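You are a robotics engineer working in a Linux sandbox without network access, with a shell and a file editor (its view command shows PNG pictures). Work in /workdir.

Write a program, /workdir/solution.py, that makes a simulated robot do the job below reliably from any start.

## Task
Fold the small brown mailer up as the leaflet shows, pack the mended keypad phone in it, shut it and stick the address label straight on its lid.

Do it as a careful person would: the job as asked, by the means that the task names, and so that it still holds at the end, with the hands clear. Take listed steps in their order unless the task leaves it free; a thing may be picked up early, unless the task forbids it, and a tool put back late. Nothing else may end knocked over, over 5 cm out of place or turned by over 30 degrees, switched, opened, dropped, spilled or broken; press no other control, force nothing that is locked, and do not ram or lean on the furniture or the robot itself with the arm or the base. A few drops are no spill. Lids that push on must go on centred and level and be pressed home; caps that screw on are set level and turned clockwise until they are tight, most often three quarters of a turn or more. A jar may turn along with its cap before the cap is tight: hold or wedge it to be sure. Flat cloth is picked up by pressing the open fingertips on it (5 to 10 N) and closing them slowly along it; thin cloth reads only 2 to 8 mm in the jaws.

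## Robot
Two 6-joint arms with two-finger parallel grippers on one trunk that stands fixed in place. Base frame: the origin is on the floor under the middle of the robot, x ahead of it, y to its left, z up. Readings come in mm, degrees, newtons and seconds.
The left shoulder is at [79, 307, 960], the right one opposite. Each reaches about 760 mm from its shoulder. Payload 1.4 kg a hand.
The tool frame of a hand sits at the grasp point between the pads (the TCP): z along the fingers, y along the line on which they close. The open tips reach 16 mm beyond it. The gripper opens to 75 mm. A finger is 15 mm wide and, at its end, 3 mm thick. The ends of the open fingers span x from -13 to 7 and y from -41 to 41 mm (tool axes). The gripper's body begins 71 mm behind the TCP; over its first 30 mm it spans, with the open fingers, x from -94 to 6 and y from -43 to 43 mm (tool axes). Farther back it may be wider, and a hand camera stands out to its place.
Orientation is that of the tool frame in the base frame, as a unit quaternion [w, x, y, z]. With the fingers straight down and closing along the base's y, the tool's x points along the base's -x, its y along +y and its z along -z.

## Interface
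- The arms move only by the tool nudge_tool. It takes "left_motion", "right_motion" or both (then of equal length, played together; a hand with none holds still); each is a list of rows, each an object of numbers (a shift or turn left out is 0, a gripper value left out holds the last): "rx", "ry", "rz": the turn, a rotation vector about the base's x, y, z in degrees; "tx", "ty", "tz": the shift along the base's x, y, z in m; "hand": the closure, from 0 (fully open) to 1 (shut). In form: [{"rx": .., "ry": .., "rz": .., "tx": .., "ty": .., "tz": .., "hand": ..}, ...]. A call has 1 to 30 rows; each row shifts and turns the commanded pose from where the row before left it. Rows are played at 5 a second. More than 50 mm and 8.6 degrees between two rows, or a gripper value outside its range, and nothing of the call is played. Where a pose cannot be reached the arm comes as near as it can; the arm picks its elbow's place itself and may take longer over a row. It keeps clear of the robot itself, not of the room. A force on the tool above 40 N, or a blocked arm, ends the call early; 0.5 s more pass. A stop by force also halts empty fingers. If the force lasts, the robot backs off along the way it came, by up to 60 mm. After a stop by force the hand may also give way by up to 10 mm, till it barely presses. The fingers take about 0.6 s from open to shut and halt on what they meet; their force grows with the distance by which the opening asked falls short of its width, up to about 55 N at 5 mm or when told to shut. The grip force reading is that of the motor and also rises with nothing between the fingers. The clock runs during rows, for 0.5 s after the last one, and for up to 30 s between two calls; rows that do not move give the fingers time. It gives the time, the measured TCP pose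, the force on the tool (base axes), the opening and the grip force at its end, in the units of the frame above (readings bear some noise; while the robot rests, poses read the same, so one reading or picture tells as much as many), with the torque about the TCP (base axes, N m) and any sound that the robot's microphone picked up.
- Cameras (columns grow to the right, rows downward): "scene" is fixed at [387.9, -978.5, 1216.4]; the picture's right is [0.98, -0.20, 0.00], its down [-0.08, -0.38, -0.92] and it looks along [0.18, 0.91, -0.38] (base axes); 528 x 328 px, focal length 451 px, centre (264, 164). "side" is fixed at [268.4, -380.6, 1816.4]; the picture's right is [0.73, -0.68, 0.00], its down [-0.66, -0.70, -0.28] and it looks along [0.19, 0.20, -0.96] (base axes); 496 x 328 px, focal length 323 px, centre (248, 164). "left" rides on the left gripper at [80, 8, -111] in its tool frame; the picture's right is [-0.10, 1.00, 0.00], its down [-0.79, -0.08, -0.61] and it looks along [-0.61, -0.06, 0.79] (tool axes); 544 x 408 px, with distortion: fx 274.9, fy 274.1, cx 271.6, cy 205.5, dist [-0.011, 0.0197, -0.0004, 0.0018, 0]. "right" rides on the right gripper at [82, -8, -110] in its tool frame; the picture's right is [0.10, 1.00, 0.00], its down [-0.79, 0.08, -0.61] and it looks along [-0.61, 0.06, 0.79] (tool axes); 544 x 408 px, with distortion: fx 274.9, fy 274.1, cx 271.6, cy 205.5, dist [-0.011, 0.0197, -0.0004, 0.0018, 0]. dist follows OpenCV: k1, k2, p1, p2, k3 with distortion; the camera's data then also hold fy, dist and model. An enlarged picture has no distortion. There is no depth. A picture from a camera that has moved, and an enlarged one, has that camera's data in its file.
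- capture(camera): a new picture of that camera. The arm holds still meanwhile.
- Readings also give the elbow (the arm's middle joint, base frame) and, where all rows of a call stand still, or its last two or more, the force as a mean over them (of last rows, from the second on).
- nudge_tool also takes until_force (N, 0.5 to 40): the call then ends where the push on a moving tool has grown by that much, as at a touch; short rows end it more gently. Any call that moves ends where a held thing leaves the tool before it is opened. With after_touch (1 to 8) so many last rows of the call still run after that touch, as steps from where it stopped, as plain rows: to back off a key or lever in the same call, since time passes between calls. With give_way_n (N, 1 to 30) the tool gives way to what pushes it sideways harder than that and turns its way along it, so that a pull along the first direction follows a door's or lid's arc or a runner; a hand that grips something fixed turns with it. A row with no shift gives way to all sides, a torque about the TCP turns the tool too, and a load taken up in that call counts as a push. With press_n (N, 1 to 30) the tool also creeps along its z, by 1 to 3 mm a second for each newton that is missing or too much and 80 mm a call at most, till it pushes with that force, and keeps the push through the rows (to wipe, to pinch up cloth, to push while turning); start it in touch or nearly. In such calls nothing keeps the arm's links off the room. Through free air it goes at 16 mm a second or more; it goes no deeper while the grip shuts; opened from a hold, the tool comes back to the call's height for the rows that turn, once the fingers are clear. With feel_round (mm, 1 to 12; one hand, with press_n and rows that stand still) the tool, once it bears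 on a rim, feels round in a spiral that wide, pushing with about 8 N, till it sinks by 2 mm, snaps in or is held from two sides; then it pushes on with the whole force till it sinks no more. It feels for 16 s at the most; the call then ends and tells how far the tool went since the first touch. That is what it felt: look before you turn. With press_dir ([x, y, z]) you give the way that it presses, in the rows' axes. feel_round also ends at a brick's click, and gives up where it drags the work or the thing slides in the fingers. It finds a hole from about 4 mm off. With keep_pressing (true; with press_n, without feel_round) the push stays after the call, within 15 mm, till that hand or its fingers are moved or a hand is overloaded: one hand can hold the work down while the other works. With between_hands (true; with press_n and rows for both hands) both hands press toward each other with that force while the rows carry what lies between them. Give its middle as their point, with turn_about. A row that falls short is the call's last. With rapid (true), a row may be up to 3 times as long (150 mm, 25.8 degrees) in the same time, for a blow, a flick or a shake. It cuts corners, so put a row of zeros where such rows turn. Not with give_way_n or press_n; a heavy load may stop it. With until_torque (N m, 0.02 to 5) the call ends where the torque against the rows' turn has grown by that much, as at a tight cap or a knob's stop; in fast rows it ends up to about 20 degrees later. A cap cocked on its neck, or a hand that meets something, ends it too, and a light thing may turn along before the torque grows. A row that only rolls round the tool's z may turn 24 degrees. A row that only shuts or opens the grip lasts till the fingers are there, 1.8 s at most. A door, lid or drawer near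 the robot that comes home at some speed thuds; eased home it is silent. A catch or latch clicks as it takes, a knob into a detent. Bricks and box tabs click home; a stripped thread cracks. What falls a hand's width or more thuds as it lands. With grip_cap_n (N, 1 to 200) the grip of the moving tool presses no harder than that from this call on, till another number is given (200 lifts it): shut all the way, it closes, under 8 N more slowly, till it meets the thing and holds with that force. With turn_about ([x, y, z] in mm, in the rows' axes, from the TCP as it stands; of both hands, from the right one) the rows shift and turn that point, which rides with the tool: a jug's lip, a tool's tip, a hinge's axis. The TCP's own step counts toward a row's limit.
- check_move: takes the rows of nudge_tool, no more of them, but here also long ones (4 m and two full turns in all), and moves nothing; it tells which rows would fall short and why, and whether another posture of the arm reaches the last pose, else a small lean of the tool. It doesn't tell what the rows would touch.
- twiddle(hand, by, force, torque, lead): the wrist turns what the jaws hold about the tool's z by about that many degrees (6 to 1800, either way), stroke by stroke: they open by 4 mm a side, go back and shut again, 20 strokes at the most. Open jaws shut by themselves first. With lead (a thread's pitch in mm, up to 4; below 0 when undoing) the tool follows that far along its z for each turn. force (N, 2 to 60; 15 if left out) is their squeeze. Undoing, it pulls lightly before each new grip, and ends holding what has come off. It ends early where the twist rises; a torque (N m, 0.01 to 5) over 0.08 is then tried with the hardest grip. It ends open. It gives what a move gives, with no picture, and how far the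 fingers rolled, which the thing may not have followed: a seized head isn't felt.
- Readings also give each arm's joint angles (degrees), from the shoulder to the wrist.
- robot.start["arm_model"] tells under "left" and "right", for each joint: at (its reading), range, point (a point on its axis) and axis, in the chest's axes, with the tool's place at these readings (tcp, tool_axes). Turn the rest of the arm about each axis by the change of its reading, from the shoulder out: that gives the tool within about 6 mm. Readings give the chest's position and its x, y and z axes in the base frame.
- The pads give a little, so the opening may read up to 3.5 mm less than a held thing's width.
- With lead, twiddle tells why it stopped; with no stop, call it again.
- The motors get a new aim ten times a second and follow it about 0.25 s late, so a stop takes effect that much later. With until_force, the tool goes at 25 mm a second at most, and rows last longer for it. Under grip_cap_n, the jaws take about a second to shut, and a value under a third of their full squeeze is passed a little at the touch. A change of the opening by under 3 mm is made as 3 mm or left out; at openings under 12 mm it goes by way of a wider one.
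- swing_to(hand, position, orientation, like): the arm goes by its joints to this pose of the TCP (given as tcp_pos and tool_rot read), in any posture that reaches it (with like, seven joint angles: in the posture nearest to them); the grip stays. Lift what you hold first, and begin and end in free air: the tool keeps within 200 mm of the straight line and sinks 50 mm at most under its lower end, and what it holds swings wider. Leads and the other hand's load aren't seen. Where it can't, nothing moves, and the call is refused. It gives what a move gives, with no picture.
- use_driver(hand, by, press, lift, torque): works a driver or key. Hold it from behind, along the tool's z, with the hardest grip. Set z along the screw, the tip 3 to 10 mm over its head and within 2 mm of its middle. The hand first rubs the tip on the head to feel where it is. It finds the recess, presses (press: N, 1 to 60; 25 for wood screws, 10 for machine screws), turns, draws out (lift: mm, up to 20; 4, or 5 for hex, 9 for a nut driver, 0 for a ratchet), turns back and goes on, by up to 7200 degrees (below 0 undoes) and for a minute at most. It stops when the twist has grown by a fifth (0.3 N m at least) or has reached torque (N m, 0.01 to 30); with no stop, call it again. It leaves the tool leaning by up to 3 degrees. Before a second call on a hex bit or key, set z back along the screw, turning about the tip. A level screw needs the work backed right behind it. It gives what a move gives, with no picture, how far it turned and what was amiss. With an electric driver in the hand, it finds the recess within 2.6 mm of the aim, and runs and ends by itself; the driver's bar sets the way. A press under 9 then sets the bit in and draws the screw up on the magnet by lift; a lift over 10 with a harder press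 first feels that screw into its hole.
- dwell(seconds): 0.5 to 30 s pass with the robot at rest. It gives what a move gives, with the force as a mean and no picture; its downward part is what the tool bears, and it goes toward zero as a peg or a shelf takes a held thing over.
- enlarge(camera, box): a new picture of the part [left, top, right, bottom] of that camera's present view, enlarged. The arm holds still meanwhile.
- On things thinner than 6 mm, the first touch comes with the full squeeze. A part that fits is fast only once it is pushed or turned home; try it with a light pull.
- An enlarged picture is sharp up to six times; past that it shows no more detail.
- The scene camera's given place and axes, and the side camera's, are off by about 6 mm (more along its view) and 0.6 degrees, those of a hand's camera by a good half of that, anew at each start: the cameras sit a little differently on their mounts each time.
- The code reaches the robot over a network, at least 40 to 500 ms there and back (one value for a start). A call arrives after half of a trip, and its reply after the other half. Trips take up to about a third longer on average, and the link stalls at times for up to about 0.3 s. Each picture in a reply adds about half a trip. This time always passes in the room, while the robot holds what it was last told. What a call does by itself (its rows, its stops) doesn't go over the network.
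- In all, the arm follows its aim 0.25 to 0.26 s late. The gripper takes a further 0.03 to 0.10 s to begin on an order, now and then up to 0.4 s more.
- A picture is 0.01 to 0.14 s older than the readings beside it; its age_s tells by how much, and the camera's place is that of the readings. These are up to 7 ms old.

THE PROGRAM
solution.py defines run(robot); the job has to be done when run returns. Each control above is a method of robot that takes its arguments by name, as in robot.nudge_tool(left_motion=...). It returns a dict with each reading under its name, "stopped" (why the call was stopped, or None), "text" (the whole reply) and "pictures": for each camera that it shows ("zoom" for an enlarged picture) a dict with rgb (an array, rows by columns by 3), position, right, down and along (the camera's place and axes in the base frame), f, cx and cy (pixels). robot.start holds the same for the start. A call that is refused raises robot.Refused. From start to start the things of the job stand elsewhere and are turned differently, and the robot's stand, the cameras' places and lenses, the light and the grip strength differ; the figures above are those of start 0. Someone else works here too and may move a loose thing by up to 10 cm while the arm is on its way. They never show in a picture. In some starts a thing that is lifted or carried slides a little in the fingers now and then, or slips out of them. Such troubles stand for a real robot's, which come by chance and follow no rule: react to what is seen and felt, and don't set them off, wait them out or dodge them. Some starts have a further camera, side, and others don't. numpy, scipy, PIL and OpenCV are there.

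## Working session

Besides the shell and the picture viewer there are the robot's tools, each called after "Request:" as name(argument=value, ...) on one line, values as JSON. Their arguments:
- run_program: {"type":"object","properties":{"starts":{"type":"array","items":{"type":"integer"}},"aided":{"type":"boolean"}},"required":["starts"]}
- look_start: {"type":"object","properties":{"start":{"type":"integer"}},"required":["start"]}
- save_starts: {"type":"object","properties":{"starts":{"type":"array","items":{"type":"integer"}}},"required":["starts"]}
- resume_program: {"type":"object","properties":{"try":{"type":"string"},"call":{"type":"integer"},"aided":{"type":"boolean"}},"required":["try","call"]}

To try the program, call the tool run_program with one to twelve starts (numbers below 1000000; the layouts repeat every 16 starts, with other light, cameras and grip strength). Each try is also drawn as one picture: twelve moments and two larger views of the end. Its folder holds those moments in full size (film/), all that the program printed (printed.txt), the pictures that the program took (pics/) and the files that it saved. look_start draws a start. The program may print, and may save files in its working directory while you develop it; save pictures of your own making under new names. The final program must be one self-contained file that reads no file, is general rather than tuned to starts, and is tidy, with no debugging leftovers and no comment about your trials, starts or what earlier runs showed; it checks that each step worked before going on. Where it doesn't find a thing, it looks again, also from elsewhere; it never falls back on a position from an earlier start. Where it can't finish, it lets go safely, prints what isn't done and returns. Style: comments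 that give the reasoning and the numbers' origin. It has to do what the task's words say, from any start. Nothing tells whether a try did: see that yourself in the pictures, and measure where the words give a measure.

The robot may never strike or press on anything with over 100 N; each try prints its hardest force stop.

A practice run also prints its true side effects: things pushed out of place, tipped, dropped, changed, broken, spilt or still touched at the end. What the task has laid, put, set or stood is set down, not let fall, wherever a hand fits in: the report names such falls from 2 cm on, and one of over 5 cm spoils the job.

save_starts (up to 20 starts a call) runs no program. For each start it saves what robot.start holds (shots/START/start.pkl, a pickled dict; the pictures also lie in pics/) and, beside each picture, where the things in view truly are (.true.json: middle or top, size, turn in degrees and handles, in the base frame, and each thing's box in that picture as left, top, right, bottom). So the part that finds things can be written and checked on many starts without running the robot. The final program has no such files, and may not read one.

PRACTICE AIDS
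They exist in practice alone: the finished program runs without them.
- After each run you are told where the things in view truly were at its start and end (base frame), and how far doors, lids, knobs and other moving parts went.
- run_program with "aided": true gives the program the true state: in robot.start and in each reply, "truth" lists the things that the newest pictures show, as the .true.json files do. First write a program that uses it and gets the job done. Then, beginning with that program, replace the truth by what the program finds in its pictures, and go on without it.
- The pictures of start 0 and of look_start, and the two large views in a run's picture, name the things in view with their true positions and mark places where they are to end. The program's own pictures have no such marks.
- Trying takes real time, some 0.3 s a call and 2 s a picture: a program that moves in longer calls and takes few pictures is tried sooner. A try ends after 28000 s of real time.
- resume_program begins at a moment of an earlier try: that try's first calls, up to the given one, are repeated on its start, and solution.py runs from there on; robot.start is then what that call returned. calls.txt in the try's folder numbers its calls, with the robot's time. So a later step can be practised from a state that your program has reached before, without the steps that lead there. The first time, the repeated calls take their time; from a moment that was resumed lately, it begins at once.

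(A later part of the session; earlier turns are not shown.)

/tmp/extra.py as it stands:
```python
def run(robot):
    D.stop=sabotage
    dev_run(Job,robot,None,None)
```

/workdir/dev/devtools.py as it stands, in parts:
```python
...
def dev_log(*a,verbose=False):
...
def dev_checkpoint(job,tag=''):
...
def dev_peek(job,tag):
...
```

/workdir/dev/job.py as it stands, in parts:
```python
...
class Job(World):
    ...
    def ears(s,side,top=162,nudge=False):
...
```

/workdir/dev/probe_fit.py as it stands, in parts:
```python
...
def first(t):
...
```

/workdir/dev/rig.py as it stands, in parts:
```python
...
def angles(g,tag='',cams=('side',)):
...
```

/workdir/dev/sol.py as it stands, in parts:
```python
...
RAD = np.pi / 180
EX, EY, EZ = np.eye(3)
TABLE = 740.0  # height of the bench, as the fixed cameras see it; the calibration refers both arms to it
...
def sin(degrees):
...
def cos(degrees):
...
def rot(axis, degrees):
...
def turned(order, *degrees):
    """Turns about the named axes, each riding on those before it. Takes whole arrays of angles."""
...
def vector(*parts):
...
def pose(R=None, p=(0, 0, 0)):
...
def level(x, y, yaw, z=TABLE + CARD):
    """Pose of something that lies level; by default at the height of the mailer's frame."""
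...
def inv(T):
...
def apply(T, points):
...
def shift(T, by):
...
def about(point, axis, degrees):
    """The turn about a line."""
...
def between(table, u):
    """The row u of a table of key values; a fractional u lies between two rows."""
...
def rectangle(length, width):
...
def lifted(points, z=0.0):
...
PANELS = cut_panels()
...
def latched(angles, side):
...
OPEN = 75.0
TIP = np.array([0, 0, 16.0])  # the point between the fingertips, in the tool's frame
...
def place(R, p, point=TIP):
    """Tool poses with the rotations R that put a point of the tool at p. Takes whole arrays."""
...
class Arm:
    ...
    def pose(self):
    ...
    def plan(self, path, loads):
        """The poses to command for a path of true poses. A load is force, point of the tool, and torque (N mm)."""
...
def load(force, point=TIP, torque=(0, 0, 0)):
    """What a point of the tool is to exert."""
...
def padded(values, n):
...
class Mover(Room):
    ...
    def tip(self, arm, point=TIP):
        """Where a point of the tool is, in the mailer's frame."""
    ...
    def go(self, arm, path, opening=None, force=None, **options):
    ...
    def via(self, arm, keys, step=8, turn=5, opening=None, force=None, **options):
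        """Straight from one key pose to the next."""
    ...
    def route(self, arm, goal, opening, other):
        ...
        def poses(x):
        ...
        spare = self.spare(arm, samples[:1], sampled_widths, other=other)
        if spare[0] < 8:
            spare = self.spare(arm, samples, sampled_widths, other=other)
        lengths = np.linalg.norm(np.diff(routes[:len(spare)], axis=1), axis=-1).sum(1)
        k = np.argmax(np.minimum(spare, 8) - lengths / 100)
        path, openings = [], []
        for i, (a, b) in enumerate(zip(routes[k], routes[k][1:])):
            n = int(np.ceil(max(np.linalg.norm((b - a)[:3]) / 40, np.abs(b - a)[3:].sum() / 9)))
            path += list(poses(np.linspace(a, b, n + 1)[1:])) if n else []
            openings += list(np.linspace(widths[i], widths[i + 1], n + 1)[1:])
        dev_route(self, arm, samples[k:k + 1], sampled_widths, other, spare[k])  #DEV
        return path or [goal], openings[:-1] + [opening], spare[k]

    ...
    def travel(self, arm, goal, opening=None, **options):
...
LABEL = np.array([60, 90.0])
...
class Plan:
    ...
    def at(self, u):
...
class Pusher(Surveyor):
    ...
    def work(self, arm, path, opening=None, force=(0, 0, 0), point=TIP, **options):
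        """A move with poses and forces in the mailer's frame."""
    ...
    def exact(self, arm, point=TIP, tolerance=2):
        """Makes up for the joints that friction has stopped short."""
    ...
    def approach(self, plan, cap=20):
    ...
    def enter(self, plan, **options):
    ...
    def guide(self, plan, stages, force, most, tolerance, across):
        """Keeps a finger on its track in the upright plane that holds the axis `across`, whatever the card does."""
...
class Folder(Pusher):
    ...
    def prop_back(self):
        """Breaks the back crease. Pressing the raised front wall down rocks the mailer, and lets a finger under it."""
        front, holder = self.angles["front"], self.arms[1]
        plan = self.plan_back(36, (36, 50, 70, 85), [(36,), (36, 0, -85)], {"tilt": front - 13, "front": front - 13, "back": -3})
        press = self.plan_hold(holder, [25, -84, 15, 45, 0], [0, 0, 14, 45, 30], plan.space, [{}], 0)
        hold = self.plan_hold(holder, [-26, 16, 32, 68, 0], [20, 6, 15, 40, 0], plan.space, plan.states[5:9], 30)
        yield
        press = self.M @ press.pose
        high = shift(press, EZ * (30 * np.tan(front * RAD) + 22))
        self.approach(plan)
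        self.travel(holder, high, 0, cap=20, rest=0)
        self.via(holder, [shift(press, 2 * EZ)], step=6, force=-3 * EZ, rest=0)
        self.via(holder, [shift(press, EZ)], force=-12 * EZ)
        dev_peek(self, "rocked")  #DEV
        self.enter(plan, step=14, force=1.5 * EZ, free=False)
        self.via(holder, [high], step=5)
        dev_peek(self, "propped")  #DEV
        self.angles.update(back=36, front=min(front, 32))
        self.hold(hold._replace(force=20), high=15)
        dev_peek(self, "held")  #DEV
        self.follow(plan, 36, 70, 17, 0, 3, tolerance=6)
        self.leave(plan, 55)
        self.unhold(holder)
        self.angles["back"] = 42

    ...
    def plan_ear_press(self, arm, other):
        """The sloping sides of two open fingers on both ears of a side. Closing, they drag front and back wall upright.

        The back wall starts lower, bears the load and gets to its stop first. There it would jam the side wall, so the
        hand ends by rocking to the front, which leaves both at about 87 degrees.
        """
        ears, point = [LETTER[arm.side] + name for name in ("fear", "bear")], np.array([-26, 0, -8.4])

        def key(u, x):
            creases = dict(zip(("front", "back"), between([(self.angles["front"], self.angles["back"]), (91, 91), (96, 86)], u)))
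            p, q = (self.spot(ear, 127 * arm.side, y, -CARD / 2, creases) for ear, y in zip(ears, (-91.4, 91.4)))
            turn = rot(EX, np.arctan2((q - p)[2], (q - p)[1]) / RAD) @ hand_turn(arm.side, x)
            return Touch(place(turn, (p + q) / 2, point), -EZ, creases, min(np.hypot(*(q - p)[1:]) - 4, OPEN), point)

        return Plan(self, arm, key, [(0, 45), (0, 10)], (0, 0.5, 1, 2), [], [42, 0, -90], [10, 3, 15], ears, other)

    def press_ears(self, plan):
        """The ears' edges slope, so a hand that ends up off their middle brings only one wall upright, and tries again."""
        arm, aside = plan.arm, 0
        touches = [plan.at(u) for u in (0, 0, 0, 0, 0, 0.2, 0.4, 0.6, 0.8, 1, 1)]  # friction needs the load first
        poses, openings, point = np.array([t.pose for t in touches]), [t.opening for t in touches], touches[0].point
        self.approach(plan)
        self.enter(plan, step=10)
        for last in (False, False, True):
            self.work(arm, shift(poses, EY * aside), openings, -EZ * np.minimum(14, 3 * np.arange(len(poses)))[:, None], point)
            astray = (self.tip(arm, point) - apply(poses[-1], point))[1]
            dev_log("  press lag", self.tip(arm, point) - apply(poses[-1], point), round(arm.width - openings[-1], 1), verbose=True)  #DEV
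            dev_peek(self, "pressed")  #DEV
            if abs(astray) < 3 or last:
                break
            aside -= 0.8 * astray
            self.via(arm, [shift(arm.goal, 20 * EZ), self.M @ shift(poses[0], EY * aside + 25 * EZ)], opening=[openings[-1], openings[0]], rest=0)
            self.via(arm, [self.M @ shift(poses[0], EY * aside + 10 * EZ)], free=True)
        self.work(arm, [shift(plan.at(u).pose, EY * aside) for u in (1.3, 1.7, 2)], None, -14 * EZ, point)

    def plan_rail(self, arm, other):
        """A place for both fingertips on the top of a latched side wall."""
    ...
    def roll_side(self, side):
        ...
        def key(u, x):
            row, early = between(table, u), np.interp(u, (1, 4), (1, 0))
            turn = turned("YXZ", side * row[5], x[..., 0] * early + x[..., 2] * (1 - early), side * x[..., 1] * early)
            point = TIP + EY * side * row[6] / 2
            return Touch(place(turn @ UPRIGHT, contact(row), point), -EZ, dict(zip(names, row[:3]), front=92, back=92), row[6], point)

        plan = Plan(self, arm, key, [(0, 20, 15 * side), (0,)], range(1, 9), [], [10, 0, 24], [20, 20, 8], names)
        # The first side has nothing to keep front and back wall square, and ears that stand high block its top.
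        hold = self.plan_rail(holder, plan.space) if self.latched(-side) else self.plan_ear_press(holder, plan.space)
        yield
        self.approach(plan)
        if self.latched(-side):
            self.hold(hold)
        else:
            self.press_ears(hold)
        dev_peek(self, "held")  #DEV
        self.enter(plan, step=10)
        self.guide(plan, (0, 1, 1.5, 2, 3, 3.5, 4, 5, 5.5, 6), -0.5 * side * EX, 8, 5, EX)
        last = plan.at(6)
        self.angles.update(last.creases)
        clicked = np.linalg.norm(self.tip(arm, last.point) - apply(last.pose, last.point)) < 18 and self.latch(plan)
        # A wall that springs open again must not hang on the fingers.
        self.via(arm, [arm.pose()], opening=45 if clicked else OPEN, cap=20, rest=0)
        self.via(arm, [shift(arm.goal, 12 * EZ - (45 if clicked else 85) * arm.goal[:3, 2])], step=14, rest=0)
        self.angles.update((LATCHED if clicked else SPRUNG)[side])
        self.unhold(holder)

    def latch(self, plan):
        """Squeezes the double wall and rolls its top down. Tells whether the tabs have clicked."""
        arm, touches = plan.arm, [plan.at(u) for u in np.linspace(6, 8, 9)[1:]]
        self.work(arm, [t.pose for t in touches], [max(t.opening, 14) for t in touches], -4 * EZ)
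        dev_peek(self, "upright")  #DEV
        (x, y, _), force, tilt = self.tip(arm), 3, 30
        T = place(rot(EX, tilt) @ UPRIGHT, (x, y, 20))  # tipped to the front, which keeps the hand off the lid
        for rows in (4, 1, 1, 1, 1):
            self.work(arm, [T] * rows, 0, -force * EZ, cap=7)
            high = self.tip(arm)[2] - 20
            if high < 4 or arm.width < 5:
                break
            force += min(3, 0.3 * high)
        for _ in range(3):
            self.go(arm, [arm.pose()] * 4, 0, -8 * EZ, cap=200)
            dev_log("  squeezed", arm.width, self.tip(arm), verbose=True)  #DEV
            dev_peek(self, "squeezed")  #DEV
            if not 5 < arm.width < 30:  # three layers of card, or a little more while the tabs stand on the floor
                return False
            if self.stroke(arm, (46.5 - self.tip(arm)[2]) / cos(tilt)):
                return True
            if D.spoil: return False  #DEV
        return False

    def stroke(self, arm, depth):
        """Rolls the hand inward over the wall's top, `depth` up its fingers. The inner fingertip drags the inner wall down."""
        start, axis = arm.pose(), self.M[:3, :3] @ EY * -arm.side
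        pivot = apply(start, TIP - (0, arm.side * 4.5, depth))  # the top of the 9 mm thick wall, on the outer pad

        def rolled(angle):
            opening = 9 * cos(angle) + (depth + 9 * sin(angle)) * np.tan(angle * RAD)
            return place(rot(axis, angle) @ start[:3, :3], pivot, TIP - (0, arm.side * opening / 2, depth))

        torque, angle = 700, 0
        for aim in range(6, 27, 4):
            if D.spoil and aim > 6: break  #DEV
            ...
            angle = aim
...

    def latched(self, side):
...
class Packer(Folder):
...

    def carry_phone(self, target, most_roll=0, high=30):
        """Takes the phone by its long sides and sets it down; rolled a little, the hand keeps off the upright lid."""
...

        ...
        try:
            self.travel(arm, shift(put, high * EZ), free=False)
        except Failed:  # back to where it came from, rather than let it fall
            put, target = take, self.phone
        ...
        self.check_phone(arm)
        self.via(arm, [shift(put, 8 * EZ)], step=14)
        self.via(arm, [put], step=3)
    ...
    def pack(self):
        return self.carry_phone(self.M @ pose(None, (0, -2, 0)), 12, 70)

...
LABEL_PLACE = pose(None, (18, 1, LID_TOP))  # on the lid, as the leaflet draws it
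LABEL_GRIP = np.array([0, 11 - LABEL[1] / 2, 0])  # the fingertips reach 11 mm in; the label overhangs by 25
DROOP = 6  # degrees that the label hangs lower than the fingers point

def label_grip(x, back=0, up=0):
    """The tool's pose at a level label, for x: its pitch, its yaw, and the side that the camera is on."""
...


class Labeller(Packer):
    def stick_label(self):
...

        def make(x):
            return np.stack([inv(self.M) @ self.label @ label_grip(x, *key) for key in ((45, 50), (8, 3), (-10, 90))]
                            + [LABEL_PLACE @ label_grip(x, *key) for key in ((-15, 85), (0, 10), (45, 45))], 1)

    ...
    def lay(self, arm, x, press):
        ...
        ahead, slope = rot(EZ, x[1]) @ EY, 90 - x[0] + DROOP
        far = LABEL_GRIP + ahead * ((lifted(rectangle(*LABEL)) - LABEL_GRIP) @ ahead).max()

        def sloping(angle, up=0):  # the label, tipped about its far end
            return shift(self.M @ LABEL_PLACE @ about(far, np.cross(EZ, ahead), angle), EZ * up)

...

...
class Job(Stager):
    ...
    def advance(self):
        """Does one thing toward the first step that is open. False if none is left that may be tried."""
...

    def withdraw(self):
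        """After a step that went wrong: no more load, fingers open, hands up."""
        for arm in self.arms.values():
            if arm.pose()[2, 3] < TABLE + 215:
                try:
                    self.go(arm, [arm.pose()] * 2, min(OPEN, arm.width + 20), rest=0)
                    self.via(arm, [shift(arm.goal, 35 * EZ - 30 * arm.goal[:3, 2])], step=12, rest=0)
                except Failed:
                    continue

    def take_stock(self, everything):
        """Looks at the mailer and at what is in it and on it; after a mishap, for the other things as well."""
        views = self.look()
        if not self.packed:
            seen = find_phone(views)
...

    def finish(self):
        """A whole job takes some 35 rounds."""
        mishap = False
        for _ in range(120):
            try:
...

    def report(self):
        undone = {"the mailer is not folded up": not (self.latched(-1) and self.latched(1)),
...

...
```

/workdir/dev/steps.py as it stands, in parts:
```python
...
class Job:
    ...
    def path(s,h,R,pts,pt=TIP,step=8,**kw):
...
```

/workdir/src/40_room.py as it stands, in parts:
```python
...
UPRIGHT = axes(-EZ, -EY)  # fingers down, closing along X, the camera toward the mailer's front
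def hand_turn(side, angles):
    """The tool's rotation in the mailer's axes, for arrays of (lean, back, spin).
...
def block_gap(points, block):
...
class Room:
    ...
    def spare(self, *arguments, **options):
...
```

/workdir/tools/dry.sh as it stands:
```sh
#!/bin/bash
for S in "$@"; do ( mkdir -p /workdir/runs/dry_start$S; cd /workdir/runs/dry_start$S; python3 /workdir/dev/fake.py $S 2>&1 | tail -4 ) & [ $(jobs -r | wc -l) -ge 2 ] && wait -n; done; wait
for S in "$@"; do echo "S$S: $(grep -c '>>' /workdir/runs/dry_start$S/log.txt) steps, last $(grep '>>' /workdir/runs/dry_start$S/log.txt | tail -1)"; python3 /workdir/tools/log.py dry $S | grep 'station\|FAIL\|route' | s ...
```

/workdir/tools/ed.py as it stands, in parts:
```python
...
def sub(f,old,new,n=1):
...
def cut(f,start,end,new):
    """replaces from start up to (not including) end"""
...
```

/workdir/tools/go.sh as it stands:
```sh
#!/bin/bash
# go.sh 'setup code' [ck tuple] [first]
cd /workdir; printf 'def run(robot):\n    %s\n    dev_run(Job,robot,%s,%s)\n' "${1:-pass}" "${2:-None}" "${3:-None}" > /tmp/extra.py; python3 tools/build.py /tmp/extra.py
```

```bash
cd /workdir; cat > /tmp/e1.py <<'E'
import sys; sys.path.insert(0,'/workdir/tools')
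from ed import *
sub('80','''        The back wall starts lower, bears the load and gets to its stop first. There it would jam the side wall, so the
        hand ends by rocking to the front, which leaves both at about 87 degrees.
''','''        One wall always lags by some degrees. So the hand then rocks to the front (stage 2), where friction in the crease
        keeps that wall at 83 degrees or more, and to the back (stage 3).
''')
sub('80','''between([(self.angles["front"], self.angles["back"]), (91, 91), (96, 86)], u)))''','''between(table, u)))''')
sub('80','''np.array([-26, 0, -8.4])

''','''np.array([-26, 0, -8.4])
        table = [(self.angles["front"], self.angles["back"]), (91, 91), (96, 86), (81, 95)]

''')
sub('80','(0, 0.5, 1, 2), []','(0, 0.5, 1, 2, 3), []')
sub('80','''        self.work(arm, [shift(plan.at(u).pose, EY * aside) for u in (1.3, 1.7, 2)], None, -14 * EZ, point)
''','''        self.rock(plan, (1.3, 1.7, 2))

    def rock(self, plan, stages):
        """Goes on from where the hand has come to bear on the ears."""
        arm, point = plan.arm, plan.at(0).point
        aside = (apply(inv(self.M) @ arm.goal, point) - apply(plan.at(np.floor(stages[0])).pose, point)) * EY
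        self.work(arm, [shift(plan.at(u).pose, aside) for u in stages], None, -14 * EZ, point)
        dev_peek(self, "rocked")  #DEV

    def ease(self, plan):
        """A wall that is pressed to its stop jams the inner wall. 5 mm higher, the hand lets it spring back by 5 degrees."""
        arm, point = plan.arm, plan.at(0).point
        self.go(arm, [shift(arm.pose(), 5 * EZ)] * 3, force=[load(arm.load[:3] * share, point) for share in (0.6, 0.2, 0)])
        self.exact(arm, point, 1.5)
        dev_log("  eased", apply(arm.pose(), point) - apply(arm.goal, point), verbose=True)  #DEV
        dev_peek(self, "eased")  #DEV
''')
cut('80','''        hold = self.plan_rail(holder, plan.space) if self.latched(-side) else self.plan_ear_press''','''        # A wall that springs open again''','''        first = not self.latched(-side)
        hold = (self.plan_ear_press if first else self.plan_rail)(holder, plan.space)
        yield
        self.approach(plan)
        (self.press_ears if first else self.hold)(hold)
        self.enter(plan, step=10)
        force = self.guide(plan, (0, 1, 1.5, 2), -0.5 * side * EX, 8, 5, EX)
        if first:  # any sooner, the back wall would tip the lid's wing into the way of the rising flap
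            self.rock(hold, np.linspace(2, 3, 7)[1:])
        self.guide(plan, (2, 3, 3.5, 4, 5, 5.5, 6), force, 8, 5, EX)
        last = plan.at(6)
        self.angles.update(last.creases)
        clicked = (np.linalg.norm(self.tip(arm, last.point) - apply(last.pose, last.point)) < 18
                   and self.latch(plan, hold if first else None))
''')
cut('80','''    def latch(self, plan):''','''    def stroke(''','''    def latch(self, plan, ears):
        """Squeezes the double wall and rolls its top down. Tells whether the tabs have clicked."""
        arm, touches, tilt = plan.arm, [plan.at(u) for u in np.linspace(6, 8, 9)[1:]], 30
        self.work(arm, [t.pose for t in touches], [max(t.opening, 14) for t in touches], -4 * EZ)
        dev_peek(self, "upright")  #DEV
        T = place(rot(EX, tilt) @ UPRIGHT, (*self.tip(arm)[:2], 20))  # tipped to the front, which keeps the hand off the lid
        for again in (False, True, True):
            if again:
                self.work(arm, [T] * 3, 15)
            if ears:
                self.ease(ears)
            self.squeeze(arm, T)
            if not 5 < arm.width < 30:  # three layers of card, or a little more while the tabs stand on the floor
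                return False
            if self.tip(arm)[2] > 6 and self.stroke(arm, (46.5 - self.tip(arm)[2]) / cos(tilt)):
                return True
            if D.spoil: return False  #DEV
        return False

    def squeeze(self, arm, T):
        """The fingers slide down the double wall to the pose T while they grip softly, and then grip hard."""
        force = 3
        for rows in (4, 1, 1, 1, 1):
            self.work(arm, [T] * rows, 0, -force * EZ, cap=7)
            high = (self.tip(arm) - apply(T, TIP))[2]
            if high < 4 or arm.width < 5:
                break
            force += min(3, 0.3 * high)
        self.go(arm, [arm.pose()] * 4, 0, -8 * EZ, cap=200)
        dev_log("  squeezed", arm.width, self.tip(arm), verbose=True)  #DEV
        dev_peek(self, "squeezed")  #DEV

''')
# prop_back
sub('80','''        yield
        press = self.M @ press.pose
        high = shift(press, EZ * (30 * np.tan(front * RAD) + 22))
''','''        # A tuck flap that gets under the leaflet's edge cannot rise, and the mailer may slip 8 mm toward it.
        self.cramp += 2 * max(0, 16 - block_gap(apply(self.M, lifted(PANELS["tuck"].outline.points)), self.blocks["leaflet"]).min())
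        yield
        touch = self.M @ shift(press.pose, 30 * vector(0, 1 - cos(front), sin(front)))  # 30 mm up the wall
        press, high = self.M @ press.pose, shift(touch, 28 * EZ)
''')
sub('80','''self.via(holder, [shift(press, 2 * EZ)], step=6''','''self.via(holder, [touch, shift(press, 2 * EZ)], step=6''')
# carry
sub('85','def carry_phone(self, target, most_roll=0, high=30):','def carry_phone(self, target, most_roll=0, high=30, aside=(0, 0, 0)):')
sub('85','''            self.travel(arm, shift(put, high * EZ), free=False)
        except''','''            self.travel(arm, shift(put, high * EZ + aside), free=False)
        except''')
sub('85','''        self.via(arm, [shift(put, 8 * EZ)], step=14)''','''        self.via(arm, [shift(put, high * EZ), shift(put, 8 * EZ)], step=12)''')
sub('85','''        return self.carry_phone(self.M @ pose(None, (0, -2, 0)), 12, 70)''','''        """The hand comes in from the front: along the lid, it could catch an edge and drag the box away."""
        return self.carry_phone(self.M @ pose(None, (0, -2, 0)), 12, 75, -30 * self.M[:3, 1])''')
sub('45','''            path += list(poses(np.linspace(a, b, n + 1)[1:])) if n else []
            openings += list(np.linspace(widths[i], widths[i + 1], n + 1)[1:])
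''','''            pause = 2 * (n > 0 and i < 3 and k > 0 and spare[k] < 8)  # the lagging arm would cut a tight corner
            path += padded(poses(np.linspace(a, b, n + 1)[1:]), n + pause) if n else []
            openings += padded(np.linspace(widths[i], widths[i + 1], n + 1)[1:], n + pause)
''')
# label
cut('86','def label_grip(','class Labeller','''def label_grip(x, back=0, up=0, laying=False):
    """The tool's pose at a level label, for x: its pitch, its yaw, and the side that the camera is on.

    For laying, the hand turns such that the label, which then sticks out along the fingers, has its far edge level.
    """
    slope = laying * (90 - x[..., 0] + DROOP)
    yaw = turned("XZX", -slope, x[..., 1], slope)
    return place(yaw @ hand_turn(1, vector(0, x[..., 0], np.where(x[..., 2] < 0, -90, 90))), LABEL_GRIP - yaw @ EY * back + EZ * up)


''')
sub('86','[LABEL_PLACE @ label_grip(x, *key) for key','[LABEL_PLACE @ label_grip(x, *key, True) for key')
sub('86','''        far = LABEL_GRIP + ahead * ((lifted(rectangle(*LABEL)) - LABEL_GRIP) @ ahead).max()
''','')
sub('86','about(far, np.cross(EZ, ahead), angle)','about(EY * LABEL[1] / 2, -EX, angle)')
sub('86','the label, tipped about its far end','the label, tipped about its far edge')
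# withdraw
cut('90','    def withdraw(self):','    def take_stock','''    def withdraw(self):
        """After a step that went wrong: no more load, fingers open, hands up. A stop also halts the fingers."""
        for arm in self.arms.values():
            if arm.pose()[2, 3] < TABLE + 215:
                opening = min(OPEN, arm.width + 25)
                for _ in range(4):
                    try:
                        self.go(arm, [arm.pose()] * 3, opening, cap=20, rest=0)
                        self.via(arm, [shift(arm.goal, 45 * EZ - 30 * arm.goal[:3, 2])], step=12, rest=0)
                        break
                    except Failed:
                        continue

''')
cut('90','        mishap = False\n        for _','    def report','''        mishaps = 0
        for _ in range(120):
            try:
                self.take_stock(mishaps > 0)
                dev_checkpoint(self)  #DEV
                if not self.advance():
                    return
                mishaps = 0
            except Failed as failure:
                dev_log("  FAILED", failure)  #DEV
                mishaps += 1
                if isinstance(failure, Lost) or mishaps == 8:
                    raise
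                self.withdraw()

''')
E
python3 /tmp/e1.py; cat tools/ed.py | head -20; grep -n "leaflet" src/70_survey.py src/40_room.py | head; python3 tools/build.py only; N=4 tools/dry.sh 2 3 9 5
```

```text
"""edit helper: sub(file, old, new)"""
import glob
def sub(f,old,new,n=1):
    p=glob.glob(f'/workdir/src/{f}*')[0]; s=open(p).read(); assert s.count(old)>=1 and (n==0 or s.count(old)==n),(s.count(old),old); open(p,'w').write(s.replace(old,new))
def cut(f,start,end,new):
    """replaces from start up to (not including) end"""
    p=glob.glob(f'/workdir/src/{f}*')[0]; s=open(p).read(); assert s.count(start)==1,(s.count(start),start); i=s.index(start); j=s.index(end,i+len(start)) if end else len(s); open(p,'w').write(s[:i]+new+s[j:])
src/70_survey.py:30:        T = T[(z > 870) & (z < 1050) & (x > 200) & (x < 500) & (np.abs(y) < 330)]  # above the feeder, short of the leaflet
src/70_survey.py:99:        self.near, self.left, foot = self.search(lambda views: find_bench(views, self.M), "leaflet", views)
src/70_survey.py:101:        self.blocks["leaflet"] = (board, np.r_[LEAFLET / 2, 40])
2594 lines
Done.
Done.
Done.
Done.
S2: 34 steps, last >> stick_label @0
pinch Lin: station [384 17 117] inf -> ((17.1), ([370, 130, -64])) 14; move phone [592 295 120]; phone lies [0 0 0]; (384 17 117.) 
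pinch Lin: station [384 17 117] inf -> ((17.1), ([370, 130, -64])) 14; no place for the phone -11 0; way 0; (361 108 -163.) 
pinch Lin: station [360.7 107.8 -163.4] inf -> ((17.1), ([370, 130, -64])) 14; move phone [607 295 120]; phone lies [0 0 0]; (361 108 -163.) 
pinch Lin: station [360.7 107.8 -163.4] inf -> ((17.1), ([370, 130, -64])) 14; no place for the phone -13 0; way 13; (357 128 -86.) 
S3: 28 steps, last >> stick_label @0
pinch Lin: station [346 -104 108] inf -> ((7.9), ([370, 40, -85])) 14; move phone [224 190 -90]; phone lies [0 0 0]; (346 -104 108.) 
pinch Lin: station [346 -104 108] inf -> ((7.9), ([370, 40, -85])) 14; way 14; (373 -5 -173.) 
pinch Lin: station [373.3 -5.1 -173.1] inf -> ((7.9), ([370, 40, -85])) 14; way 14; (366 37 -95.) 
raise_back: station [366 37.3 -94.8] 11.0 -> (0.0, ([410, 10, -88])) 1; way 37; (410 10 -88.) 
S9: 38 steps, last >> stick_label @0
pinch Lin: station [444 127 -108] 35.0 -> ((8.0), ([410, 10, -88])) 14; way 0; (410 10 -88.) 
pinch Rin:  station [410 10 -88] inf -> ((9.6), ([410, 100, -67])) 14; move phone [395 415 0]; phone lies [0 0 0]; (410 10 -88.) 
pinch Rin:  station [410 10 -88] inf -> ((9.6), ([410, 100, -67])) 14; way 11; (410 100 -67.) 
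pinch front:  station [410 100 -67] inf -> ((9.6), ([410, 100, -91])) 14; way 22; (410 100 -91.) 
S5: 26 steps, last >> stick_label @0
pinch Lin: station [496 -34 -54] inf -> (0.0, ([410, 10, -88])) 1; move phone [321 250 60]; phone lies [0 0 0]; (496 -34 -54.) 
pinch Lin: station [496 -34 -54] inf -> (0.0, ([410, 10, -88])) 1; no place for the phone -4 0; way 20; (410 10 -88.) 
```

```bash
cd /workdir; for S in 2 3; do python3 tools/log.py dry $S | grep "prop_back\|roll_side\|pack\|label" | cut -c1-200; done; MISS=1 N=0 tools/dry.sh 5 12; tools/go.sh 'D.stop=sabotage; D.over=999'
```

```text
@0 prop_back: (370 130 -64.) back=42 front=32
@0 roll_side -1: (410 10 -88.) Lout=90 back=89 front=89 Lin=0 Lbear=0 Lfear=0
@0 roll_side 1: (410 70 -82.) Rout=90 Rin=0 Rbear=0 Rfear=0
@0 pack: phone lies [0 0 -0]; (410 70 -82.) 
@0 stick_label: close-up [0 0 0 0 0 0]; in hand [0 0 0 0 0 0] 1; (410 10 -88.) 
@0 prop_back: (366 37 -95.) back=42 front=32
@0 roll_side -1: (410 10 -88.) Lout=90 back=89 front=89 Lin=0 Lbear=0 Lfear=0
@0 roll_side 1: (410 10 -88.) Rout=90 Rin=0 Rbear=0 Rfear=0
@0 pack: phone lies [0 0 0]; (410 10 -88.) 
@0 stick_label: close-up [0 0 0 0 0 0]; in hand [0 0 0 0 0 0] 1; (410 10 -88.) 
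Done.
Done.
S5: 28 steps, last >> stick_label @0
S12: 28 steps, last >> stick_label @0
2599 lines
```

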